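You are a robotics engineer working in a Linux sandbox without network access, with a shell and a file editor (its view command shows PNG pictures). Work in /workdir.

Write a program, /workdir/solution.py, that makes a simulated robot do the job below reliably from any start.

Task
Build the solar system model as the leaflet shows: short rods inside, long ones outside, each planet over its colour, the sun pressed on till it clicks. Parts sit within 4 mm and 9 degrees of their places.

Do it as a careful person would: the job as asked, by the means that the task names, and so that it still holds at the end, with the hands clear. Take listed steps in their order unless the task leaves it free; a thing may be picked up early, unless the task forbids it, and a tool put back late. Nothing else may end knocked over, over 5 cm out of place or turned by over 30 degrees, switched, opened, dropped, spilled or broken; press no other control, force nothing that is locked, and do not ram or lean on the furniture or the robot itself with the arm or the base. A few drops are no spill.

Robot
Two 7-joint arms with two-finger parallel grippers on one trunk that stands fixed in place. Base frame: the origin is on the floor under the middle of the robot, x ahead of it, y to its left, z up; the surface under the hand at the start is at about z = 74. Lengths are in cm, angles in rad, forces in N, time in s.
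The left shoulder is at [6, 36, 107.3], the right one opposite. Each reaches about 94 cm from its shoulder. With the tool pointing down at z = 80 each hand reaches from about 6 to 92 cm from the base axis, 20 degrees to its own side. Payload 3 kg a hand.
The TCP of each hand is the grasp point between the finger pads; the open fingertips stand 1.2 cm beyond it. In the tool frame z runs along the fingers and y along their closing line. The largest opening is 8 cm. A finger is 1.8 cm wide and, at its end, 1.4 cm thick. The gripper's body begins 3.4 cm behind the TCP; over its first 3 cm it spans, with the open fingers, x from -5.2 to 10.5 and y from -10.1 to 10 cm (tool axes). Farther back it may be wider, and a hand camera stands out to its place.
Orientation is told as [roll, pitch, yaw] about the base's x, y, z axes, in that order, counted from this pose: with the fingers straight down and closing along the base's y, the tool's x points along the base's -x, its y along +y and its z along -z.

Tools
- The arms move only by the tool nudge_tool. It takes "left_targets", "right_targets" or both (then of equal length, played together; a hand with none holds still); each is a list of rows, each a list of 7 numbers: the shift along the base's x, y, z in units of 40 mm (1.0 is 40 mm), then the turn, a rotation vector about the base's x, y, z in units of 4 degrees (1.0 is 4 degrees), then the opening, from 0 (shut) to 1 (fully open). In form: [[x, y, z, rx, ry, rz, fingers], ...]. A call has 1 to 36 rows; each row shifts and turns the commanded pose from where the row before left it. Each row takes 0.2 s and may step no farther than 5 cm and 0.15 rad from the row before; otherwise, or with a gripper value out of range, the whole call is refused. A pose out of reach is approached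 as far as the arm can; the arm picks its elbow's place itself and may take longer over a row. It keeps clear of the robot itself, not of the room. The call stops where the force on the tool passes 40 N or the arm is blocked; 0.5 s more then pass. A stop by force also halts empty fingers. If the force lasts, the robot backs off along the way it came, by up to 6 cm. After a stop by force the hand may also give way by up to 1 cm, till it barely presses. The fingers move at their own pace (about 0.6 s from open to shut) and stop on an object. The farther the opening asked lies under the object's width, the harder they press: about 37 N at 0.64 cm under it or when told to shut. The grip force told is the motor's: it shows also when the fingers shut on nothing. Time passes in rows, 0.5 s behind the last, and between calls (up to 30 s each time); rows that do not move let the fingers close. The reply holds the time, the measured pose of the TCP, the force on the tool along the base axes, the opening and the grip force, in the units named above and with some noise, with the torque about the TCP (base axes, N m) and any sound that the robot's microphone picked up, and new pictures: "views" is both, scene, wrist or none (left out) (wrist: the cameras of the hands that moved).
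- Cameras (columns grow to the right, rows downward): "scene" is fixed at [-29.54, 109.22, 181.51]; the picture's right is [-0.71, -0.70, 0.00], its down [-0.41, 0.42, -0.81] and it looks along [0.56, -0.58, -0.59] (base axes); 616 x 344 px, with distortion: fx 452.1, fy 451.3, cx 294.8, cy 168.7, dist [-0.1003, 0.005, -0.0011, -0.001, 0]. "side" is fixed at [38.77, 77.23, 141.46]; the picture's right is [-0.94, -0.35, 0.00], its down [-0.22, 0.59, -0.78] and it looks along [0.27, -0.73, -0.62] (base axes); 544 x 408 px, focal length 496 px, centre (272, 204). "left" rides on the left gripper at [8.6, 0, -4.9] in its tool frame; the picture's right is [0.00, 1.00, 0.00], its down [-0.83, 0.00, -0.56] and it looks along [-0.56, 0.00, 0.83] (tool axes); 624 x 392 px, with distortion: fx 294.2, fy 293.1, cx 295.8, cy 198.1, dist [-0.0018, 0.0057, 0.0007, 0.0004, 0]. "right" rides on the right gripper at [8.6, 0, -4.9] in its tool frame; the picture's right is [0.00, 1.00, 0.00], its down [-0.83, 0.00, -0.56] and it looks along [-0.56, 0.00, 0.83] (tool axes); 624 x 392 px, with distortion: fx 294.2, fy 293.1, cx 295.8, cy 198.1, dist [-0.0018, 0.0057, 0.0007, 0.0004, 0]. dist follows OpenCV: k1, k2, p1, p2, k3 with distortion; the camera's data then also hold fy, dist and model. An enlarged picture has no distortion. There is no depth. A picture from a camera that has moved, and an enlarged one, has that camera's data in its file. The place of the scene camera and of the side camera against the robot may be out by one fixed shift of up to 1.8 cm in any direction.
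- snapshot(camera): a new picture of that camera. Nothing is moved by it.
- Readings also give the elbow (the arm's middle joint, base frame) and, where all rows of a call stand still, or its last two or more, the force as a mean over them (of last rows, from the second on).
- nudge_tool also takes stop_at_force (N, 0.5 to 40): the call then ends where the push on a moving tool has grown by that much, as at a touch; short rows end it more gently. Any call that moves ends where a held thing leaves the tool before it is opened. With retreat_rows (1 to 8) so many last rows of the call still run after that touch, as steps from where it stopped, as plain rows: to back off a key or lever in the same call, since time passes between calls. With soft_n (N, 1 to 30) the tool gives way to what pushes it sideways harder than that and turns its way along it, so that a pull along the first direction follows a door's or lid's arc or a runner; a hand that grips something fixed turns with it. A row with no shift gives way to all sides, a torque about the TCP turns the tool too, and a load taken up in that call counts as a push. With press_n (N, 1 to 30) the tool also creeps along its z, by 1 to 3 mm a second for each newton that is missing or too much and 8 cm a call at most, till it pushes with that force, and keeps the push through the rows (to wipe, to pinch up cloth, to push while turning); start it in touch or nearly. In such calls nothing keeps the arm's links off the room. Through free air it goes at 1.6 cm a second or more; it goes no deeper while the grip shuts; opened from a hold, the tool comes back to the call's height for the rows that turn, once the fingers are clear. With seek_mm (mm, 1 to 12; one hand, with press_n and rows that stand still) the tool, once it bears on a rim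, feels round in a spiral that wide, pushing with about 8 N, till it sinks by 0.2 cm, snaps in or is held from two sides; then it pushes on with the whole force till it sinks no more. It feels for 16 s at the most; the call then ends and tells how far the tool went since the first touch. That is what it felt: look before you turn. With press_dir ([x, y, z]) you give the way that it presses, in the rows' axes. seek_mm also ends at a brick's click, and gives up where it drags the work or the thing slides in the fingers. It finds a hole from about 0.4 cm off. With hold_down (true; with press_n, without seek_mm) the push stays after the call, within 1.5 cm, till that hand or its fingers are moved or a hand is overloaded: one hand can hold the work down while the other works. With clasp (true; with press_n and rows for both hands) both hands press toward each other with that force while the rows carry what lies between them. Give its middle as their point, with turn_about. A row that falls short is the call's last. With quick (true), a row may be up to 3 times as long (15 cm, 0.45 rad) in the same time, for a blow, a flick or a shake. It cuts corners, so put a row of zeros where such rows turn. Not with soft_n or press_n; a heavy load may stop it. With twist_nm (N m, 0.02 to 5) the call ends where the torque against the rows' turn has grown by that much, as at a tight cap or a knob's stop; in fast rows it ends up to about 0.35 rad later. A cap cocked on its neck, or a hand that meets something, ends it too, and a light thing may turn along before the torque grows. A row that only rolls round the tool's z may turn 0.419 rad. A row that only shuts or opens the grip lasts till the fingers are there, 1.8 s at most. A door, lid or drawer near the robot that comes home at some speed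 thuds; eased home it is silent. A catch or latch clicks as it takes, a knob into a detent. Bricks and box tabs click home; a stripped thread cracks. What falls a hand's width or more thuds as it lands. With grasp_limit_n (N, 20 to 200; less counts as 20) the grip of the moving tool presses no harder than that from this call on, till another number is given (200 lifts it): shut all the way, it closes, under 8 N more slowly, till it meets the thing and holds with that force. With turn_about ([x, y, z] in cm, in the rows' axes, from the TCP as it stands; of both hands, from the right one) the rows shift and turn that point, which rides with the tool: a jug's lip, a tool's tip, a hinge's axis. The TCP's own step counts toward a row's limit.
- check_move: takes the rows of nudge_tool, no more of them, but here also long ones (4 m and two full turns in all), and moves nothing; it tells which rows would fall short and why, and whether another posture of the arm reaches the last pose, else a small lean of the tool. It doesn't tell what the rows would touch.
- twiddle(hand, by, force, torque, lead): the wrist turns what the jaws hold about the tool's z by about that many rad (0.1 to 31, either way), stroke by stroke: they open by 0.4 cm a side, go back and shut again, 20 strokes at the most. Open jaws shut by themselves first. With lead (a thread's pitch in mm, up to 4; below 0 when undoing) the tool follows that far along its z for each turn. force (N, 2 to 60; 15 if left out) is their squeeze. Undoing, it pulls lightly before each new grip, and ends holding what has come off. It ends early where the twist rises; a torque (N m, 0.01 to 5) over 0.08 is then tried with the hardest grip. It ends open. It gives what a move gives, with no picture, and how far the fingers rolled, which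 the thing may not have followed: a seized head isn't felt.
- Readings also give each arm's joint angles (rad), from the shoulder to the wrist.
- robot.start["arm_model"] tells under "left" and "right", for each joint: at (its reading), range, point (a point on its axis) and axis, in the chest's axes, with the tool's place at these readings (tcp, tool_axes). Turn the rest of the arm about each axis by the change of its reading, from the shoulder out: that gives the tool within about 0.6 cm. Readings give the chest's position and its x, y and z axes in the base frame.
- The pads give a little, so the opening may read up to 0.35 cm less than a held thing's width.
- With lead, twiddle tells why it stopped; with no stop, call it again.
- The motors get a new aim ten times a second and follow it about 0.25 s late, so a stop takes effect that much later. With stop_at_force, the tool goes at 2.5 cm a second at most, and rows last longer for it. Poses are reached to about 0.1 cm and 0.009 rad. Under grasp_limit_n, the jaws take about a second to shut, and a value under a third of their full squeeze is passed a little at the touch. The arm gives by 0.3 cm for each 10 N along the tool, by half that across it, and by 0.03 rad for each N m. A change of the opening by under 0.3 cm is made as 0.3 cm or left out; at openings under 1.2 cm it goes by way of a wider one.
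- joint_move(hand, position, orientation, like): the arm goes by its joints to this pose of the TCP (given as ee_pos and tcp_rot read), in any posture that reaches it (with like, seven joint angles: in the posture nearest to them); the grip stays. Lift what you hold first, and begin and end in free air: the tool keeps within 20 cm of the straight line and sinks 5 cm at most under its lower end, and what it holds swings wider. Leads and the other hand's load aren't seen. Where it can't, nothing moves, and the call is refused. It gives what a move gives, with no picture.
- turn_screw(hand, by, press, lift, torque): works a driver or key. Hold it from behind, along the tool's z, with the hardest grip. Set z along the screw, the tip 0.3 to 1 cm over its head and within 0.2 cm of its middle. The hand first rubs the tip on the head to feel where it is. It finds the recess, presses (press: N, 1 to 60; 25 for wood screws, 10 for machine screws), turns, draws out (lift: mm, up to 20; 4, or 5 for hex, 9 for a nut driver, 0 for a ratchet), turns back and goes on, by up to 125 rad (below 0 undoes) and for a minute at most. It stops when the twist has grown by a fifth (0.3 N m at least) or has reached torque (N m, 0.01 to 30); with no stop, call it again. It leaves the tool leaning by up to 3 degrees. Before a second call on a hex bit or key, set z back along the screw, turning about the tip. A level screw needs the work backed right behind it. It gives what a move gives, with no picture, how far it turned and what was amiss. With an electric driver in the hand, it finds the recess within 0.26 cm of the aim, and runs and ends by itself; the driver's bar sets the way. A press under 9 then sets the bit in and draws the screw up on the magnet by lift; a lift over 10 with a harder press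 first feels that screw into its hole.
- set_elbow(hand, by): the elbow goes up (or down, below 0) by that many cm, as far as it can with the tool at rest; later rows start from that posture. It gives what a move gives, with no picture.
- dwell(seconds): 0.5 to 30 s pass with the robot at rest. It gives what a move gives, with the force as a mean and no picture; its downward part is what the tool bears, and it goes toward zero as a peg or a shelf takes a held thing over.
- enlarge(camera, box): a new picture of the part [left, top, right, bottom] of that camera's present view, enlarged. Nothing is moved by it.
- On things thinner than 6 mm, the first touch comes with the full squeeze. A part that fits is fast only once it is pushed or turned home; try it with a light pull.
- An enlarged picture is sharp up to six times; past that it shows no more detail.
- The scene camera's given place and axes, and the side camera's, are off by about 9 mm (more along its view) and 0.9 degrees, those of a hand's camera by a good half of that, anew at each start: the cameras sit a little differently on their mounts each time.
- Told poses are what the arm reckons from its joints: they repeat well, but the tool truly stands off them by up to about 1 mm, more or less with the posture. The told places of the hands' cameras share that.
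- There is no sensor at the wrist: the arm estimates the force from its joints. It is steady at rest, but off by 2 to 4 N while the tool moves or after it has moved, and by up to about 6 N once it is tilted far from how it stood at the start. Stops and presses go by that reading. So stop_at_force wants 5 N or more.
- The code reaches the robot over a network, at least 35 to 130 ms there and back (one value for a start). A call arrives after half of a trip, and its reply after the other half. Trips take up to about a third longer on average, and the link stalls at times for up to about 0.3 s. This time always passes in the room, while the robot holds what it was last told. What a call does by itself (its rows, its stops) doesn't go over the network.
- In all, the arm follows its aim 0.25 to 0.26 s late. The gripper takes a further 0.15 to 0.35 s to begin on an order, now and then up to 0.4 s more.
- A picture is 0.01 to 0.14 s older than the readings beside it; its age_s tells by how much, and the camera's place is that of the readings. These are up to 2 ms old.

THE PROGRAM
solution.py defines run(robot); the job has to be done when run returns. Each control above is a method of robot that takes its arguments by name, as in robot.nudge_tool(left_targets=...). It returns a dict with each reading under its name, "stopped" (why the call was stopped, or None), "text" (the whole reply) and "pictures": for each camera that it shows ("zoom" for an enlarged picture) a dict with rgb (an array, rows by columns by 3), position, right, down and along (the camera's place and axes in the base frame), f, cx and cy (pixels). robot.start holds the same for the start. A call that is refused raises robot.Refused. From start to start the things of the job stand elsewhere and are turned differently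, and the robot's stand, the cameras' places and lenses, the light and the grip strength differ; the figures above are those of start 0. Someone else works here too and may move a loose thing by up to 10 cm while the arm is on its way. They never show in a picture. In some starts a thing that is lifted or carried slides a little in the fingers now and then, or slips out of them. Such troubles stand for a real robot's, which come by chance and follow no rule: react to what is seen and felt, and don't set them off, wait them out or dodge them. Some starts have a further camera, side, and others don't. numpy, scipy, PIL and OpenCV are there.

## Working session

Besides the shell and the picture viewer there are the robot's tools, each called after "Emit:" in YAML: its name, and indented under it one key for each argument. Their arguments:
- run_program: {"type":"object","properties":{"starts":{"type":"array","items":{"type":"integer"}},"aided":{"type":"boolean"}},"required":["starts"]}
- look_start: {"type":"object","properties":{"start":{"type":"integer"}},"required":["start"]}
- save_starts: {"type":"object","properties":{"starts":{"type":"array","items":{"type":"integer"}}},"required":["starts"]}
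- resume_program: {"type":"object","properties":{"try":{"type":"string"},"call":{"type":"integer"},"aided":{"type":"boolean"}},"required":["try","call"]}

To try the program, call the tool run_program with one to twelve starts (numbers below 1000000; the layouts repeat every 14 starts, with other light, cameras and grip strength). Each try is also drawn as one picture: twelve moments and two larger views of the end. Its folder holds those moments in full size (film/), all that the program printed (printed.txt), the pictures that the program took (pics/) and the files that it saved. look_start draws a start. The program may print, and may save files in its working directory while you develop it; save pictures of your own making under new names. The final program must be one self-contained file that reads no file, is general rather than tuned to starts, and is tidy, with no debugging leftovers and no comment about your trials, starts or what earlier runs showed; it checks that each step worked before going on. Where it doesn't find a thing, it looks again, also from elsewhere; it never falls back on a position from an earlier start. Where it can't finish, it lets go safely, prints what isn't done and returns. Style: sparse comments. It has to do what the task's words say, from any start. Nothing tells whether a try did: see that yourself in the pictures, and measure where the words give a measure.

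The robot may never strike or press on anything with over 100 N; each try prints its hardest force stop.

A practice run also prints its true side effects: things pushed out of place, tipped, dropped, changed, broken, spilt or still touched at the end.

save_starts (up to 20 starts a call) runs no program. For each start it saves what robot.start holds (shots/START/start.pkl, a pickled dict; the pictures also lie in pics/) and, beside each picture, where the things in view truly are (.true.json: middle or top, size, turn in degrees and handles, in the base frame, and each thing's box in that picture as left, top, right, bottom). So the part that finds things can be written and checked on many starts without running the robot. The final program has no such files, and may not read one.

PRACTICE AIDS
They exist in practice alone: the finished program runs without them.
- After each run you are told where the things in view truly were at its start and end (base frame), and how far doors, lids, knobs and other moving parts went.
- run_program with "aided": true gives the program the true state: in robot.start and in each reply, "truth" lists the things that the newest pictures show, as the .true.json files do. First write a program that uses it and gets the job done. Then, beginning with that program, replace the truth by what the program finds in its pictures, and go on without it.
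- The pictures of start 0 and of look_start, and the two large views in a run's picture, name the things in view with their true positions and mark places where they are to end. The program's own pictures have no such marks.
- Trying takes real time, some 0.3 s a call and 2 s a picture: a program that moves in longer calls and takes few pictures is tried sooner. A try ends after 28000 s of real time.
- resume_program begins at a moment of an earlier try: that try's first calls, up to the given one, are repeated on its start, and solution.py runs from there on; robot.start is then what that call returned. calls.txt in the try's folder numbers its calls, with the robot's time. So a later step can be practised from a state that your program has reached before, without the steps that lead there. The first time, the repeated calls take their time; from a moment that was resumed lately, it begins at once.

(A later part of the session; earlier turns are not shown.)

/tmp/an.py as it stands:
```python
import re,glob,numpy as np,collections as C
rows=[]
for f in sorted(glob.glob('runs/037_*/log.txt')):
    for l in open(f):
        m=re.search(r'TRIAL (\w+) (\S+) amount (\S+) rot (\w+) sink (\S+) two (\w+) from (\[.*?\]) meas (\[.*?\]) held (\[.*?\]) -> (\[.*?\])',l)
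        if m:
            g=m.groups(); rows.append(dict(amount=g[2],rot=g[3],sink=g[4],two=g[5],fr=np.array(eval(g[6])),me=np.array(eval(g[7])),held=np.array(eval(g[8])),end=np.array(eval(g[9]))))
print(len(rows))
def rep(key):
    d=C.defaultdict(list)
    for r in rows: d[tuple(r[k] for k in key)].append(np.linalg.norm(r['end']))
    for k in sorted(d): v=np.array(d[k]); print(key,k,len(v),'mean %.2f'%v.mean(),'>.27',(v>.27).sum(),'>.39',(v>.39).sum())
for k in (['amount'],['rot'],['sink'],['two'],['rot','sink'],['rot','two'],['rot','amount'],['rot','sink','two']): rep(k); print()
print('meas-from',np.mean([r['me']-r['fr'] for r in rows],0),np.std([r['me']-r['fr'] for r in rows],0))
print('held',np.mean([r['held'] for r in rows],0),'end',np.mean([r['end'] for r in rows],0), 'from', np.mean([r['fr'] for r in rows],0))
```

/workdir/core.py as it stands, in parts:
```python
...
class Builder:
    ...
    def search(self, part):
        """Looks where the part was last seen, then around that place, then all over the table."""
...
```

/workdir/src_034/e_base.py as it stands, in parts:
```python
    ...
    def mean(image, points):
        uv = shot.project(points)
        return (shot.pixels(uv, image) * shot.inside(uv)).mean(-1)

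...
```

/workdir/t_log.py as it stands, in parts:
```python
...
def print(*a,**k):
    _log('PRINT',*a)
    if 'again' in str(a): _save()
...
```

```bash
cd /workdir; cat t_log.py; cat src/i_plan.py
```

```text
import pickle as _pk, time as _tm
_LOG=[]; _SH=[]
def _f(v): return str(np.round(np.asarray(v,float),2).tolist())
def _log(*a): _LOG.append(f'[{_S["t"]:.0f}s #{_S["n"]}] '+' '.join(map(str,a)))
_S={'t':0,'n':0,'truth':None}
_print=print
def print(*a,**k):
    _log('PRINT',*a)
    if 'again' in str(a): _save()
def _save():
    import copyreg,io
    class P(_pk.Pickler):
        def persistent_id(s,o):
            if isinstance(o,_R): return 'robot'
            if isinstance(o,type) and o.__name__ in('Builder','Arm','Part','Spot','Table'): return o.__name__
    B=_B[0]; cells,B.table.cells=B.table.cells,None
    with open(f'state{_S["n"]}.pkl','wb') as f: P(f,2).dump([B.__dict__,_S])
    B.table.cells=cells
def _load(robot,f):
    class U(_pk.Unpickler):
        def persistent_load(s,i): return robot if i=='robot' else globals()[i]
    d,S=U(open(f,'rb')).load(); B=Builder.__new__(Builder); B.__dict__.update(d); _S.update(S); _B[0]=B
    B.table.cells=B.table.corner+B.table.STEP*grid(*map(np.arange,B.table.shape))
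    for s in [B.table.pin]+B.table.sockets+B.table.rods+B.table.holders: s.__dict__.setdefault('axis',UP.copy())
    B.__dict__.setdefault('searches',Counter()); B.__dict__.setdefault('steps',[]); B.__dict__.setdefault('given_up',[])
    for a in B.arms: a.__dict__.setdefault('grip',a.held and a.held.grip)
    return B
_STATE=None
def _wrap(cls,name,after):
    f=getattr(cls,name)
    def g(self,*a,**k):
        r=f(self,*a,**k); after(self,r,*a,**k); return r
    setattr(cls,name,g)
def _hl(R):
    y=R[:,1]; h=np.degrees(np.arctan2(y[0],-y[1])); return f'{h:.0f}/{np.degrees(np.arctan2(R[2,0],-R[2,2])):.0f}'
def _pack(s):
    d=dict(s.__dict__); d['soft']=d['slopes']=None; d['rgb']=cv2.imencode('.jpg',np.clip(s.rgb+.5,0,255).astype('u1'),[1,97,cv2.IMWRITE_JPEG_SAMPLING_FACTOR,0x111111])[1]; d['n']=_S['n']; return d
_wrap(Arm,'look',lambda s,r,*a,**k:_SH.append((s.side,_pack(r))))
_wrap(Builder,'choose',lambda s,p,*a:_log('PLAN',p.part.name,_f(p.part.pos),f'tilt {p.part.tilt:.0f}',p.arm.side,p.spot.kind,p.spot.index,_f(p.spot.top),_hl(p.take),_hl(p.leave),f'early {p.early:.2f} cost {p.cost:.1f}'))
_wrap(Builder,'take',lambda s,r,p:_log('  took',p.arm.width,_f(p.arm.hold[0]),_f(p.arm.hold[1])))
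_wrap(Builder,'measure_held',lambda s,r,a:_log('  held',_f(a.hold[0]),_f(a.hold[1])))
_wrap(Builder,'sight',lambda s,r,a,sp:_log('  sight',_f(r.top-sp.top-a.offset)))
_wrap(Builder,'survey',lambda s,r:_log('SURVEY',_f(s.table.base),[_f(a.offset) for a in s.arms],len(s.table.pegs),[p.name for p in s.table.parts if p.pos is None]))
_wrap(Builder,'survey',lambda s,r:_save())
def _logfn(name,fmt):
    f=globals()[name]
    def g(*a,**k):
        r=f(*a,**k); _log('   ',name,fmt(r,*a)); return r
    globals()[name]=g
_logfn('measure_ball',lambda r,s,p,g,*a:f'{p.name} {_f(r[0]-g)} {r[1]:.2f}')
_logfn('measure_rod',lambda r,s,p,t,ax,*a:f'{_f(r[0]+p.drop*r[1]-t)} tilt {angle(r[1],ax):.1f} {r[2]:.2f}')
_logfn('fit_base',lambda r,*a:f'{_f(r[0])} {r[1]:.2f}')
_logfn('axis_of',lambda r,s,p,c,b:None if r is None else f'{angle(r,UP):.1f} vs {angle(r,b):.1f}')
_NAMES={'grey':'Mercury','yellow':'Venus','blue and':'Earth','red':'Mars','striped':'Jupiter','ringed':'Saturn','teal':'Uranus','dark blue':'Neptune','orange':'the sun','short':'a short rod','long':'a long rod'}
_seen={}
_last=[[]]; _bt=[None]
def _tr(p):
    T=[t for t in _last[0] if t.get('tilt') is not None and next((v for k,v in _NAMES.items() if t['name'].startswith(k)),None)==p.name]
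    if not T or _bt[0] is None or p.spot.index is None: return ''
    t=min(T,key=lambda t:dist(t['centre'],p.pos)); b=_bt[0]
    return 'true '+_f(np.array(t['centre'][:2])-sockets(np.r_[b['centre'],np.radians(b['yaw']+90)])[p.spot.index][:2])
def _truth(T,cam):
    B=_B[0]
    if T: _last[0]=T+[t for t in _last[0] if t['name'] not in [u['name'] for u in T]]
    _bt[0]=next((t for t in T if t['name']=='model base'),_bt[0])
    if not B.table or not len(B.table.pegs): return
    for t in T:
        if t.get('tilt') is None: continue
        nm=next((v for k,v in _NAMES.items() if t['name'].startswith(k)),None)
        if t['name']=='model base' and dist(t['centre'][:2],B.table.base[:2])>.35 and _seen.get('b')!=t['centre']: _seen['b']=t['centre']; _log('  TRUTH base',t['centre'],t['yaw'])
        if nm is None: continue
        if 'rod' not in nm and not any(a.held for a in B.arms if a.held and a.held.name==nm):
            o=_seen.get('at'+nm)
            if o is not None and dist(o,t['centre'])>.16 and t['centre'][2]>81 and dist(o,t['centre'])<1 and abs(o[2]-t['centre'][2])<.15: _log('  TRUTH moved',nm,o,t['centre'],[0,0,0])
            if o is None or dist(o,t['centre'])>.16: _seen['at'+nm]=t['centre']
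        P=[p for p in B.table.parts if p.name==nm and p.pos is not None]
        p=min(P,key=lambda p:dist(p.pos,t['centre'])) if P else None
        arm=next((a for a in B.arms if p is not None and a.held is p),None)
        d=np.array(t['centre'])-(p.pos-(arm.offset if arm else 0)+(0 if p.is_rod else (p.radius-p.drop)/2*p.axis)) if p else np.ones(3)
        if arm and cam and _seen.get('h')!=_S['n']-1 and not _seen.update(h=_S['n']) or not arm and (dist(d)>.55 or p.inspected and abs(t['tilt']-p.tilt)>6) and _seen.get((nm,tuple(t['centre'])))!=t['tilt']:
            _seen[(nm,tuple(t['centre']))]=t['tilt']; _log('  TRUTH',nm,'held' if arm else t['centre'],_f(d),'tilt',t['tilt'],'believed',p and round(float(p.tilt)))
_logfn('measure_holder',lambda r,s,f:f'{_f(r[0])} {_f(r[0]-f)} {r[1]:.2f}')
_logfn('standing_rod',lambda r,s,f:f'{r} '+_f([rod_score(s,f+grid(span_of(0.3, 0.05), span_of(0.3, 0.05), [0]),UP,l-3,l).max() for l in (SHORT,LONG)]))
_logfn('hole_of',lambda r,*a:f'{r[1]:.2f}') if 0 else 0
_wrap(Builder,'examine',lambda s,r,a:_log('  examine',_f(a.hold[0]),_f(a.hold[1]),a.held.true_axis))
_wrap(Builder,'confirm',lambda s,r,a,p:_log('  seated',p.name,_f(p.pos-p.spot.seat(p)),round(float(p.tilt)),_tr(p)))
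_wrap(Planner,'blocker',lambda s,r,p,*a:_log('  BLOCKER of',p.name,r and (r.name,_f(r.pos))))
_wrap(Builder,'reseat',lambda s,r,p:_log('  RESEAT',p.name))
_wrap(Arm,'unwind',lambda s,r:_S['n']>3 and _log('  UNWIND',s.side))
_wrap(Builder,'search',lambda s,r,p:_log('  SEARCH',p.name,p.pos is not None and _f(p.pos),_f(p.axis) if p.axis is not None else 0))
_logfn('loose_poses',lambda r,*a:[(round(f[0],2),_f(f[1]),_f(f[2])) for f in r])
_logfn('roll_of',lambda r,*a:f'{dist(turn_of(r[0]))*57.3:.1f} {r[1]:.2f}')
class _R:
    def __init__(s,r): s._r=r; s.start=r.start; s.Refused=r.Refused
    def __getattr__(s,n):
        f=getattr(s._r,n)
        def g(**k):
            r=f(**k); _S['n']+=1; _S['t']=r.get('time_s',_S['t'])
            if n=='nudge_tool':
                h='left' if 'left_targets' in k else 'right'
                extra=[l for l in r['text'].split('\n') if l and not l.startswith(('left','right','time_s','chest'))]
                if r['stopped'] or 'heard' in r['text'] or k.get('stop_at_force',15)!=15 and _B[0].arms[h=='right'].held: _log('    call',h,r[h+'_ee_pos'],r[h+'_wrist_force'],r[h+'_gripper_width'],' | '.join(extra)[:80])
            if 'truth' in r: _truth(r['truth'],k.get('camera'))
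            if n=='check_move' and 'every row is in reach' not in r['text']: _log('    check',r['text'][:300].replace('\n',' '))
            return r
        return g
_B=[None]
_init=Builder.__init__
def _i(self,robot): _B[0]=self; _init(self,robot)
Builder.__init__=_i
_run=run
def run(robot):
    t=_tm.process_time()
    try:
        if _STATE: B=_load(_R(robot),_STATE); B.work(); B.finish()
        else: _run(_R(robot))
    except Exception:
        import traceback; _log('CRASH',traceback.format_exc()); _print(traceback.format_exc()[-260:])
    open('log.txt','w').write('\n'.join(_LOG)+'\n'); _pk.dump(_SH,open('shots.pkl','wb'))
    _print(f'cpu {_tm.process_time()-t:.0f} done {len(_B[0].done)}')


# ---------------------------------------------------------------- choosing a hand and how it leans

ATTITUDES = attitude(*grid(np.arange(-180, 180, 7.5), np.arange(-50, 81, 5.0)).T)
LOOK_HEIGHT = 4.5


def clearance(table, pos, rot, width, balls):
    """For each pose, the gripper's least distance from the balls, the ground and the leaflet behind the base."""
    rim = np.c_[table.base[:3] - 0.9 * UP + (BASE_R - 0.8) * ring(72), np.full(72, 0.9)]
    balls = np.r_[balls, rim]
    balls = balls[dist(balls[:, None, :3], pos[::4]).min(1) < 24]
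    local = (balls[:, :3] - pos[:, None]) @ rot
    gap = (gripper_gap(local, width) - balls[:, 3]).min(1, initial=9)
    own = gripper_points(width, 3)
    points = pos[:, None] + own @ rot.transpose(0, 2, 1)
    over = points[..., 2] - table.ground(points) + np.where(own[:, 2] > -2.3, 2.0, -0.2)
    before = table.base[0] + BASE_R + 2 + 0.3 * (points[..., 2] - table.level) - points[..., 0]
    return np.minimum(gap, np.minimum(over, before).min(1))


def tips_lift(table, pos, rot, width, floor=-np.inf):
    """How much higher the tool has to be for its fingertips to stay off the ground."""
    tips = grid([-0.9, 0.9], np.outer([-1, 1], [width / 2 - 0.8, width / 2 + 1.4]).ravel(), [1.2])
    tips = pos[..., None, :] + tips @ np.swapaxes(rot, -1, -2)
    ground = table.ground(tips[..., None, :] + 0.4 * ring(4)).max(-1)
    return np.maximum(np.maximum(ground, floor) + 0.1 - tips[..., 2], 0).max(-1)


def screened(eyes, target, radius, balls):
    """Whether something bulky stands between each eye and a ball of that radius at target."""
    balls = balls[balls[:, 3] > 0.6]
    way = (target - eyes)[..., None, :]
    share = np.maximum(((balls[:, :3] - eyes[..., None, :]) * way).sum(-1) / dist(way) ** 2, 0)
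    miss = dist(eyes[..., None, :] + share[..., None] * way, balls[:, :3])
    return ((miss < balls[:, 3] + share * radius) & (share < 1 - radius / dist(way))).any(-1)


def nest_floor(part, middle):
    return -np.inf if part.is_rod else middle[2] - part.radius + 0.15


@dataclass
class Plan:
    cost: float
    arm: Arm
    part: Part
    spot: Spot
    take: np.ndarray
    leave: np.ndarray
    early: float
    axis: np.ndarray
    grip: float


class Planner:
    """Weighs the attitudes of each hand for taking a part and for leaving it at a spot."""

    def __init__(self, table, arms, shunned, gone=()):
        self.table, self.arms, self.shunned, self.gone, self.known = table, arms, shunned, gone, {}
        upright = [about(2, np.radians(np.arange(0, 360, 7.5))) @ turn(swing(arm.hold[1], UP)) for arm in arms if arm.held]
        self.rots = np.concatenate([ATTITUDES] + upright)
        self.leans = np.round(np.degrees(np.arctan2(self.rots[:, 2, 0], -self.rots[:, 2, 2])))

    def costs(self, arm, part, middle, axis, grip, opening):
        """The cost of each attitude for holding the part at that pose, for a hand that comes straight down."""
        point = middle + grip * axis
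        key = (arm.side, part, opening, *np.round(point, 2), *np.round(axis, 2))
            square = np.abs(self.rots[:, :, 1] @ axis) < (0.08 if part.is_rod or part.name == "Saturn" else 2)
            self.known[key] = np.full(len(self.rots), np.inf)
            if square.any():
                self.known[key][square] = self.weigh(arm, part, point, self.rots[square], nest_floor(part, middle), opening)
        return self.known[key] + ((self.leans - 25) / 35) ** 2 + 8 * self.rots[:, 2, 1] ** 2

    def weigh(self, arm, part, point, rots, floor, opening):
        pos = point - rots @ POCKET
        lift = tips_lift(self.table, pos, rots, opening, floor)
        pos = pos + lift[:, None] * UP
        cost, _, wrist = arm.posture(pos, rots)
        cost += 4 * lift ** 2 + np.where(lift > (1.1 if part.is_rod else 0.8), np.inf, 0)
        ok = np.isfinite(cost)
        if ok.any():
            balls = self.table.balls(part, *self.gone)
            others = balls[dist(balls[:, :2], point[:2]) > 0.45]
            gap = np.minimum((dist(wrist[ok, None], balls[:, :3]) - balls[:, 3]).min(1), wrist[ok, 2] - self.table.level) - 7
            for height in np.linspace(0, LOOK_HEIGHT, 4):
                gap = np.minimum(gap, clearance(self.table, pos[ok] + height * UP, rots[ok], opening, others))
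            cost[ok] += np.where(gap > 0.15, 2.5 / np.maximum(gap, 0.15) ** 1.3, np.inf)
        for side, place, rot in self.shunned:
            if side == arm.side and dist(place[:2], point[:2]) < 1:
                cost += 1.5 + 6 * (np.einsum("nij,ij->n", rots, rot) > 2.8)
        return cost + max(-arm.sign * point[1] - 25, 0) / 3

    def take_costs(self, arm, part, pos, axis, grip):
        eyes = pos + grip * axis + LOOK_HEIGHT * UP + self.rots @ arm.mount[0]
        blind = screened(eyes, pos, 0.8 * part.radius, self.table.balls(part, *self.gone))
        crosswise = 25 * (self.rots[:, :, 1] @ part.pinched) ** 2 if part.doubtful and part.pinched is not None else 0
        return self.costs(arm, part, pos, axis, grip, part.width + GAPE) + 8 * blind + crosswise

    def leave_costs(self, arm, part, spot, grip):
        """Also how far over its seat the part is let go: a crowded place is left early, once the part is guided."""
        seat, depth = spot.seat(part), spot.depth(part)
        choices = np.array([0.15, depth - 0.6] if depth > 1 and spot.kind != "pin" else [0.0])
        if part.is_rod and depth:
            choices = choices[part.drop + grip - depth + choices > 1.6]
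        cost = np.array([self.costs(arm, part, seat + early * UP, spot.axis, grip, part.width + LOOSE)
                         + 1.5 * (early > 0.2) for early in choices])
        return cost.min(0), choices[cost.argmin(0)]

    def grips(self, part):
        """Plans for taking hold of a part and leaving it where it is."""
        costs = [(arm, self.take_costs(arm, part, part.pos, UP, part.grip)) for arm in self.arms]
        return [Plan(cost[k], arm, part, part.spot, self.rots[k], self.rots[k], 0.0, UP, part.grip)
                for arm, cost in costs for k in cost.argsort()[:3] if np.isfinite(cost[k])]

    def plans(self, part, spot, pos=None, axis=None):
        """The best plans of each hand, from where the part is or from the pose given."""
        for arm in self.arms:
            if arm.held is part and pos is None:
                return self.pair(arm, part, spot, part.axis, arm.grip, arm.rot[None], np.zeros(1))
        pos, axis = (part.pos, part.axis) if pos is None else (pos, axis)
        holds = [(axis, part.grip)]
        if part.is_rod and abs(axis[2]) < 0.9:
            holds = [(way, share * part.grip) for way in (axis, -axis) for share in (1, 0.5, 0)]
        return [plan for arm in self.arms if max(dist(pos, arm.shoulder), dist(spot.top, arm.shoulder)) < 96
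                for way, grip in holds for plan in
                self.pair(arm, part, spot, way, grip, self.rots, self.take_costs(arm, part, pos, way, grip) + dist(pos, spot.top) / 12)]

    def pair(self, arm, part, spot, axis, grip, takes, take):
        """For each lean at the taking, the best pair of attitudes that brings the part to the spot as it has to be there."""
        i = np.flatnonzero(np.isfinite(take))
        if not len(i):
            return []
        leave, early = self.leave_costs(arm, part, spot, grip)
        j, rots = np.flatnonzero(np.isfinite(leave)), self.rots
        tilt = np.degrees(np.arccos(np.clip((axis @ takes[i]) @ (spot.axis @ rots[j]).T, -1, 1)))
        on_flat, least = part.leeway
        if spot.nests(part):
            most = 180 if arm.held is part else max(angle(axis, UP) - 20, 0 if part.spot else least + 10)
            extra = np.where((tilt > least) & (tilt < most), np.maximum(tilt - 60, 0) / 5, np.inf)
        else:
            extra = np.where(tilt < (on_flat if spot.kind == "flat" else 4.5), tilt / 2.5, np.inf)
        total = take[i, None] + leave[j] + extra + (angle(takes[i, None, :, 1], rots[j, :, 1]) / 150) ** 2
        found = []
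        for lean in np.unique(self.leans[i]) if len(j) else ():
            rows = np.flatnonzero(self.leans[i] == lean)
            row, col = np.unravel_index(total[rows].argmin(), (len(rows), len(j)))
            found.append(Plan(total[rows[row], col], arm, part, spot, takes[i[rows[row]]], rots[j[col]], early[j[col]], axis, grip))
        return [plan for plan in found if np.isfinite(plan.cost)]

    def free_mouths(self, part, near):
        free = [s for s in self.table.holders + self.table.sockets if self.table.part_at(s) in (None, part)]
        return sorted(free, key=lambda s: dist(s.top, near))[:5]

    def by_way_of(self, part, spots, goals, price=3, dead_end=40):
        """Moves to the spots, each with the cost of the best move from there to one of the goals."""
        moves = []
        for spot in spots:
            first = self.plans(part, spot)
            then = [m.cost for goal in goals if first for m in self.plans(part, goal, spot.seat(part), spot.axis)]
            moves += [replace(m, cost=m.cost + min(then, default=dead_end) + price) for m in first]
        return [m for m in moves if np.isfinite(m.cost)]

    def next_moves(self, parts, goal):
        """Moves that bring one of the parts to the goal, or on its way there."""
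        table = self.table
        moves = [m for p in parts if p.is_rod or p.true_axis for m in self.plans(p, goal)]
        if min((m.cost for m in moves), default=np.inf) < 20:
            return moves
        part = min(parts, key=lambda p: dist(p.pos, goal.top) + p.tilt)
        upright = part.true_axis and part.tilt < 5
        nears = [np.r_[table.base[0] - 12, 0.3 * table.base[1], table.base[2]]] + [part.pos] * int(not upright)
        spots = [s for near in nears for s in (self.free_mouths(part, near) if part.is_rod else table.flat_spots(part, near, 5))]
        spots = [s for s in dict.fromkeys(spots) if s is not goal and not (upright and dist(s.seat(part), part.pos) < 1)]
        moves += self.by_way_of(part, spots, [goal])
        if part.is_rod and not moves:
            # A rod that cannot be raised from where it lies is laid down where it can.
            flats = [s for way in LEVEL_WAYS[::12] for s in table.flat_spots(part, part.pos, 2, way)]
            moves += self.by_way_of(part, flats, spots[:3])
        if not part.is_rod and not upright:
            moves += self.by_way_of(part, self.free_mouths(part, part.pos), [], 5)
        return moves

    def spots_aside(self, part, away):
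        table = self.table
        spots = [s for s in table.holders if not table.part_at(s) and dist(s.top[:2], away[:2]) > HAND_ROOM]
        spots = spots[:4] if part.is_rod or not part.true_axis else []
        spots += table.flat_spots(part, part.pos, 4, UP, away)
        if part.is_rod and part.tilt > 20:
            spots += [s for way in LEVEL_WAYS[::18] for s in table.flat_spots(part, part.pos, 2, way, away)]
        return spots

    def blocker(self, part, spots, fixed):
        """One of the fewest parts that have to make way before the part can go to one of the spots."""
        def enough(gone):
            planner = Planner(self.table, self.arms, self.shunned, gone)
            return any(planner.plans(part, spot) for spot in spots)

        gone = [p for p in self.table.parts if p.pos is not None and p not in fixed and p.spot is not self.table.pin
                and dist(p.pos, part.pos) < 22]
        if not enough(gone):
            return None
        for other in sorted(gone, key=lambda p: (not self.table.rider(p), -dist(p.pos, part.pos))):
            rest = [p for p in gone if p is not other]
            if enough(rest):
                gone = rest
        return max(gone, key=lambda p: p.pos[2], default=None)
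```

```bash
cd /workdir; cat >> /tmp/an.py <<'E'
from scipy.optimize import least_squares
for k in ('fr','me'):
    P=np.array([r[k] for r in rows]); s=least_squares(lambda x:np.linalg.norm(P-x[:2],axis=1)-x[2],[0,0,.5],loss='soft_l1',f_scale=.05); print(k,s.x.round(3),np.std(s.fun).round(3))
D=C.defaultdict(list)
for f in sorted(glob.glob('runs/03[3-7]_*/log.txt')):
    for l in open(f):
        m=re.search(r'seated (\w+) (\[.*?\]) \d+ true (\[.*?\])',l)
        if m: D[m.group(1)].append(np.array(eval(m.group(2))[:2])-eval(m.group(3)))
for k,v in D.items(): print(k,len(v),np.median(v,0).round(3),np.std(v,0).round(3))
for f in sorted(glob.glob('runs/037_*/log.txt')):
    v=[];side=''
    for l in open(f):
        m=re.search(r'TRIAL (\w+) .*from (\[.*?\]) meas (\[.*?\])',l)
        if m: v.append(np.array(eval(m.group(3)))-eval(m.group(2))); side=m.group(1)
    print(f[9:16],side,np.mean(v,0).round(2),np.std(v,0).round(2))
E
python3 /tmp/an.py | tail -24; cat src/h_close.py; cat src/e_base.py
```

```text
meas-from [-0.08314815 -0.04351852] [0.05229277 0.06130245]
held [0.03055556 0.02592593] end [0.06574074 0.01388889] from [ 0.02222222 -0.025     ]
fr [-0.009  0.01   0.473] 0.051
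me [-0.091 -0.028  0.475] 0.054
Mercury 57 [ 0.05 -0.03] [1.536 1.646]
Venus 59 [-0.03 -0.04] [0.046 0.065]
Earth 52 [-0.02 -0.07] [0.053 0.056]
Mars 58 [-0.065 -0.04 ] [0.048 0.041]
Jupiter 326 [-0.08 -0.03] [0.064 0.061]
Saturn 46 [-0.035 -0.035] [0.063 0.041]
Uranus 43 [-0.04 -0.04] [0.056 0.053]
start75 left [-0.07 -0.01] [0.05 0.05]
start76 right [-0.05 -0.05] [0.05 0.05]
start77 left [-0.08 -0.02] [0.03 0.04]
start78 right [-0.08 -0.02] [0.04 0.05]
start79 right [-0.11 -0.06] [0.06 0.06]
start80 left [-0.11 -0.02] [0.04 0.05]
start81 left [-0.1  -0.06] [0.06 0.06]
start82 right [-0.09 -0.07] [0.06 0.07]
start83 right [-0.1  -0.06] [0.04 0.05]
start84 left [-0.09 -0.03] [0.04 0.05]
start85 left [-0.06 -0.  ] [0.05 0.06]
start86 right [-0.05 -0.11] [0.06 0.05]


# ---------------------------------------------------------------- measuring one thing from near by

def measure_ball(shot, part, guess, reach, slack, normal=UP, axis=None):
    """Seeks the ball within reach of the guess: in the plane with that normal or, if that fits clearly better,
    up to slack nearer or farther. Gives its middle and a score. Saturn's ring counts where its axis is given."""
    way = unit(guess - shot.pos)
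    normal = np.copysign(1, normal @ way) * normal + 0.15 * way
    level = [a - way * (a @ normal) / (way @ normal) for a in across(way)]

    def outline(centres, n):
        ringed = part.name == "Saturn" and axis is not None
        return [ball_outline(shot, centres, part.radius, n)] + ([circle(centres - RING_DROP * axis, RING_R, n, axis)] if ringed else [])

    def seek(frame):
        centre = guess
        for half, step, depth in ((reach, 0.09, span_of(slack, 0.3)), (0.09, 0.03, span_of(0.3, 0.1))):
            centres = centre + grid(*[span_of(half, step), span_of(half, step), depth][:len(frame)]) @ frame
            score = agreement(shot, outline(centres, 32))
            centre = centres[(score - 0.08 * np.minimum(np.abs((centres - guess) @ way), 1)).argmax()]
        x, share = fit_edges([shot], lambda x, _: outline(centre + x @ frame, 48), np.zeros(len(frame)), 0.15, (2.5, 1.5))
        return share - 0.15 * len(frame), centre + x @ frame, score.max()

    _, centre, score = max((seek(np.array(frame)) for frame in [level] + [level + [way]] * bool(slack)), key=lambda found: found[0])
    return centre, score * min(2 * np.sqrt(tint_match(shot, part, centre[None])[0]), 1)


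def hole_of(shot, part, centre):
    """The way from the ball's middle to its hole, if that shows: a dark disc in a pale rim."""
    ways = globe(int(1500 * part.radius ** 2))
    ways = ways[(ways * unit(shot.pos - centre - part.drop * ways)).sum(-1) > 0.4]
    mouth, out = (centre + part.drop * ways)[:, None], around(ways, 12)
    grey = np.log(np.maximum(shot.soft.sum(-1), 0) + 30)
    bore = shot.colours(mouth - 0.1 * ways[:, None] + 0.25 * out, grey)
    rim = mouth + (0.72 if part.name == "the sun" else 0.6) * out
    pale = dist(tint_of(shot.colours(rim).mean(1))[:, :2] - shot.mat[:2], (-0.1, 0.15))
    score = np.percentile(shot.colours(rim, grey), 20, axis=1) - np.percentile(bore, 80, axis=1) - np.maximum(pale - 0.15, 0)
    return ways[score.argmax()], score.max()


def bands_of(shot, part, centre):
    """The axis of a banded ball (either way round), if its bands show clearly."""
    ways = globe(12000)
    points = centre + part.radius * ways
    keep = ((ways * unit(shot.pos - points)).sum(-1) > 0.55) & shot.inside(shot.project(points), 6) & ~hidden(shot, points)
    ways, points = ways[keep], points[keep]
    logs = np.log(np.maximum(shot.soft, 0) + 20)
    size = shot.fx * part.radius / dist(centre, shot.pos)
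    detail = (cv2.GaussianBlur(logs, (0, 0), size / 80) - cv2.GaussianBlur(logs, (0, 0), size / 25)).sum(-1)
    along = sum((shot.colours(points + 0.02 * a, detail) - shot.colours(points - 0.02 * a, detail))[:, None] * np.cross(ways, a)
                for a in across(ways))
    weight = np.minimum(dist(along) / np.percentile(dist(along), 75), 1) ** 2
    along, trust = unit(along), weight
    for _ in range(6):
        axis = np.linalg.eigh((along * trust[:, None]).T @ along)[1][:, 0]
        trust = weight / (1 + (along @ axis / 0.15) ** 2)
    return axis, trust.sum() / weight.sum()


def axis_of(shot, part, centre, believed):
    """The ball's axis as far as the picture tells it, else None."""
    hole, contrast = hole_of(shot, part, centre)
    axis = -hole if contrast > 0.35 else None
    if part.name in BANDED:
        pole, share = bands_of(shot, part, centre)
        if share > 0.5:
            facing = pole @ unit(shot.pos - centre)
            hint = axis if axis is not None else facing * pole if abs(facing) > 0.7 else believed
            axis = pole if pole @ hint > 0 else -pole
    return axis


def markings(shot, part, centre):
    """The picture of a ball without its shading, and where that holds."""
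    rows, cols = shot.rgb.shape[:2]
    rays = shot.ray(grid(np.arange(rows), np.arange(cols))[:, ::-1].astype(float))
    face = (dist(np.cross(rays, centre - shot.pos)) < 0.9 * part.radius).reshape(rows, cols, 1).astype(np.float32)
    size = shot.fx * part.radius / dist(centre, shot.pos)
    logs = np.log(np.maximum(shot.soft, 0) + 20) * face
    fine, coarse = (cv2.GaussianBlur(logs, (0, 0), size * k) / (cv2.GaussianBlur(face, (0, 0), size * k)[..., None] + 1e-4)
                    for k in (0.025, 0.08))
    return np.tanh((fine - coarse) / 0.05) * face


def skin_of(shot, part, centre):
    """Directions from the ball's middle, and its markings there."""
    ways = globe(2000)
    points = centre + part.radius * ways
    ways = ways[((ways * unit(shot.pos - points)).sum(-1) > 0.55) & ~hidden(shot, points)]
    return ways, shot.colours(centre + part.radius * ways, markings(shot, part, centre))


def roll_of(shot, part, centre, ways, marks):
    """The turn that lays a remembered skin on the ball as it shows now, and how well it then fits."""
    image, best = markings(shot, part, centre), np.eye(3)
    for half, step in ((0.55, 0.061), (0.06, 0.015)):
        vectors = grid(*[span_of(half, step)] * 3)
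        vectors = vectors[dist(vectors) < 1.1 * half]
        turns = turn(vectors) @ best
        turned = ways @ turns.transpose(0, 2, 1)
        points = centre + part.radius * turned
        seen = (((turned * unit(shot.pos - points)).sum(-1) > 0.48) & shot.inside(shot.project(points)))[..., None]
        now = shot.colours(points, image) * seen
        score = (now * marks).sum((1, 2)) / np.sqrt(((now ** 2).sum((1, 2)) + 5) * ((seen * marks ** 2).sum((1, 2)) + 5))
        best = turns[(score - 0.1 * dist(vectors)).argmax()]
    return best, score.max()


def rod_score(shot, feet, axes, begin, length):
    """Seen end-on, a rod's sides and foot lie behind its top and count for nothing."""
    sides, top, *foot = (agreement(shot, [edge]) for edge in rod_outline(shot, feet, axes, begin, length))
    tops = feet + length * axes
    apart = np.radians(angle(tops - shot.pos, feet + begin * axes - shot.pos)) * dist(tops, shot.pos) / ROD_R
    shown = np.clip(apart - 0.5, 0, 1)
    return (top + shown * (sides + sum(foot)) + (1 - shown) * 0.35 * (1 + len(foot))) / (2 + len(foot))


def measure_rod(shot, part, top, axis, begin, basis, ranges):
    """Tries the rod at all moves along the basis (a shift of its top, a change of its axis), and refines the best one."""
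    length, moves = 2 * part.drop, grid(*ranges) @ basis
    tops, axes = top + moves[:, :3], unit(axis + moves[:, 3:])
    score = rod_score(shot, tops - length * axes, axes, begin, length)
    k = (score - 0.08 * np.minimum(dist(moves[:, :3]) + length * dist(moves[:, 3:]), 1)).argmax()

    def pose(x):
        move = moves[k] + x @ basis
        new = unit(axis + move[3:])
        return top + move[:3] - length * new, new

    x, _ = fit_edges([shot], lambda x, s: rod_outline(s, *pose(x), begin, length, 16), np.zeros(len(basis)),
                     [4 * (r[1] - r[0]) for r in ranges], (2.5, 1.5))
    foot, axis = pose(x)
    return foot + part.drop * axis, axis, score[k]


def moves_in_plane(axis, side):
    """A rod's shift along its axis, its shift to the side and its turn to that side."""
    return np.array([[*axis, 0, 0, 0], [*side, 0, 0, 0], [0, 0, 0, *side]])


# ---------------------------------------------------------------- the base: x, y, z of its plate, and its turn

def sockets(base):
    a = SOCKET_TURNS + base[3]
    return base[:3] + np.c_[ORBITS * np.cos(a), ORBITS * np.sin(a), 0 * a]


def with_base(point, old, new):
    """Where a point of the base lies if the base is at new instead of old."""
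    return new[:3] + about(2, new[3] - old[3]) @ (point - old[:3])


def base_balls(base):
    return np.concatenate([chain(base[:3], base[:3] + (POST_H + PIN_H - 0.6) * UP, POST_R)]
                          + [chain(s + 0.3 * UP, s + (SOCKET_H - 0.5) * UP, SOCKET_R + 0.05) for s in sockets(base)])


def base_outline(base):
    out, few = ring(72), np.tile(ring(16), (8, 1))
    lines = base[:3] + ((ORBITS - 0.025)[:, None, None] * out).reshape(-1, 3)
    out = np.tile(out, (8, 1))
    return [Edge(lines, np.cross(UP, out), out, line_on_navy),
            Edge(np.repeat(sockets(base), 16, 0) + SPOT_R * few, np.cross(UP, few), few)]


def fit_base(shot, base, balls=(), spans=(4, 2, 1.5)):
    balls = np.r_[base_balls(base), np.reshape(balls, (-1, 4))]
    return fit_edges([shot], lambda x, s: base_outline(x), base, [0.5, 0.5, 0.4, 0.02], spans, balls)


def find_base(shot, level):
    """Finds the navy disc, then its orbit lines, then the turn of its coloured spots."""
    blue = np.clip(8 * np.log((shot.soft[..., 2] + 5) / (shot.soft[..., 0] + 5)) - 0.5, -1, 1)

    def mean(image, points):
        uv = shot.project(points)
        return (shot.pixels(uv, image) * shot.inside(uv)).mean(-1)

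    around = np.arange(-30, 30.1, 0.6)
    centres = grid(shot.pos[0] + around, shot.pos[1] + around, [level])[:, None]
    centre = centres[(2 * mean(blue, centres + np.r_[ring(40) * 14.2, ring(20) * 9.5])
                      - mean(blue, centres + ring(40) * 16.5)).argmax(), 0]
    grey = shot.soft.sum(-1)
    ridge = np.clip(grey - cv2.GaussianBlur(grey, (0, 0), 2.0), -8, 8) * (blue > 0)
    lines = (ORBITS[:, None, None] * ring(24)).reshape(-1, 3)
    slide = (centre - shot.pos) / (centre - shot.pos)[2]
    steps = grid(*[np.arange(-1.6, 1.61, 0.12)] * 2, np.arange(-2.5, 2.51, 0.5))
    centres = (centre + steps * [1, 1, 0] + steps[:, 2:] * slide)[:, None]
    centre = centres[mean(ridge, centres + lines).argmax(), 0]
    bases = [np.r_[centre, a] for a in np.radians(np.arange(-180, 180))]
    spots = np.array([(sockets(b)[:, None] + np.r_[1.05 * ring(8), 0.6 * ring(8) + SOCKET_H * UP]).reshape(-1, 3) for b in bases])
    navy = np.median(shot.colours(centre + 10.7 * ring(60)), 0)
    marked = np.minimum(dist(np.log((shot.soft + 15) / (navy + 15))), 0.6)
    return fit_base(shot, bases[mean(marked, spots).argmax()])


def calibrate(shots, bases):
    """The camera's true place on its hand: the pads fix it near by, the level plate fixes its tilt."""
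    def outline(x, shot):
        k = 6 + 4 * shots.index(shot)
        return [pad_outline(shot.correct(x[:6]))] + base_outline(x[k:k + 4])

    start = np.r_[shots[0].fix, np.ravel(bases)]
    spread = np.r_[[0.5] * 3, [0.01] * 3, [1, 1, 1, 0.03] * len(shots)]
    x, _ = fit_edges(shots, outline, start, spread, (2.5, 1.5, 1.5), base_balls(bases[0]))
    return x[:6], x[6:].reshape(-1, 4)
```

```bash
cd /workdir; grep -n ROD_PLAY src/*; cat > /tmp/an3.py <<'E'
import re,glob,collections as C
tot=C.Counter();hit=C.defaultdict(list)
for f in sorted(glob.glob('runs/03[3-7]_*/log.txt')):
    cur=None;n=0
    for l in list(open(f))+['] PLAN x [0] tilt 0 left x 0']:
        m=re.search(r'PLAN (.*?) \[.*?\] tilt \d+ (\w+) (\w+) (\w+)',l)
        if m:
            if cur:
                tot[cur]+=1
                if n: hit[cur].append((f[5:16],n))
            cur=(m.group(1) if 'rod' not in m.group(1) else 'rod',m.group(3));n=0
        elif 'call' in l and 'stopped in row' in l: n+=1
for k in sorted(tot): print(k,tot[k],hit[k] if k[1]!='pin' else len(hit[k]))
E
python3 /tmp/an3.py
```

```text
src/a_head.py:23:ROD_PLAY = 0.047
src/j_build.py:546:            right = turn(unit(swing(part.pos - foot, UP)) * ROD_PLAY)
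('Earth', 'flat') 9 []
('Earth', 'holder') 3 []
('Earth', 'rod') 41 [('033_start47', 1), ('033_start47', 12), ('036_start64', 12)]
('Earth', 'socket') 3 []
('Jupiter', 'flat') 14 []
('Jupiter', 'holder') 8 []
('Jupiter', 'rod') 311 [('036_start64', 1), ('036_start68', 1), ('036_start74', 1), ('037_start75', 3), ('037_start76', 4), ('037_start76', 1), ('037_start78', 1), ('037_start80', 3), ('037_start81', 1), ('037_start83', 3), ('037_start85', 12)]
('Jupiter', 'socket') 1 []
('Mars', 'flat') 16 []
('Mars', 'holder') 5 [('033_start49', 1)]
('Mars', 'rod') 47 [('033_start41', 1), ('033_start41', 12), ('035_start62', 1)]
('Mars', 'socket') 5 []
('Mercury', 'flat') 11 []
('Mercury', 'rod') 53 [('035_start54', 1), ('036_start74', 12), ('036_start74', 13)]
('Mercury', 'socket') 7 [('036_start74', 1)]
('Neptune', 'flat') 4 []
('Neptune', 'holder') 2 []
('Neptune', 'rod') 30 []
('Saturn', 'flat') 7 []
('Saturn', 'holder') 9 [('033_start47', 1), ('036_start64', 1)]
('Saturn', 'rod') 36 [('033_start47', 1), ('033_start49', 1), ('036_start64', 1)]
('Uranus', 'flat') 1 []
('Uranus', 'rod') 31 []
('Venus', 'flat') 32 []
('Venus', 'holder') 4 []
('Venus', 'rod') 56 [('036_start64', 1), ('036_start68', 12), ('036_start68', 12)]
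('Venus', 'socket') 6 []
('rod', 'flat') 4 []
('rod', 'socket') 300 [('033_start41', 2), ('033_start42', 2), ('033_start44', 2), ('033_start45', 3), ('033_start47', 1), ('033_start48', 3), ('035_start51', 3), ('035_start51', 2), ('035_start53', 2), ('035_start53', 4), ('035_start54', 1), ('035_start56', 2), ('035_start57', 9), ('035_start60', 2), ('035_start61', 3), ('035_start62', 3), ('036_start63', 2), ('036_start64', 3), ('036_start64', 2), ('036_start64', 2), ('036_start65', 3), ('036_start66', 2), ('036_start68', 4), ('036_start70', 2), ('036_start71', 12), ('036_start71', 3), ('036_start71', 2), ('036_start73', 12), ('036_start74', 2), ('037_start86', 3)]
('the sun', 'flat') 2 []
('the sun', 'pin') 42 13
('the sun', 'socket') 5 [('036_start70', 1)]
```

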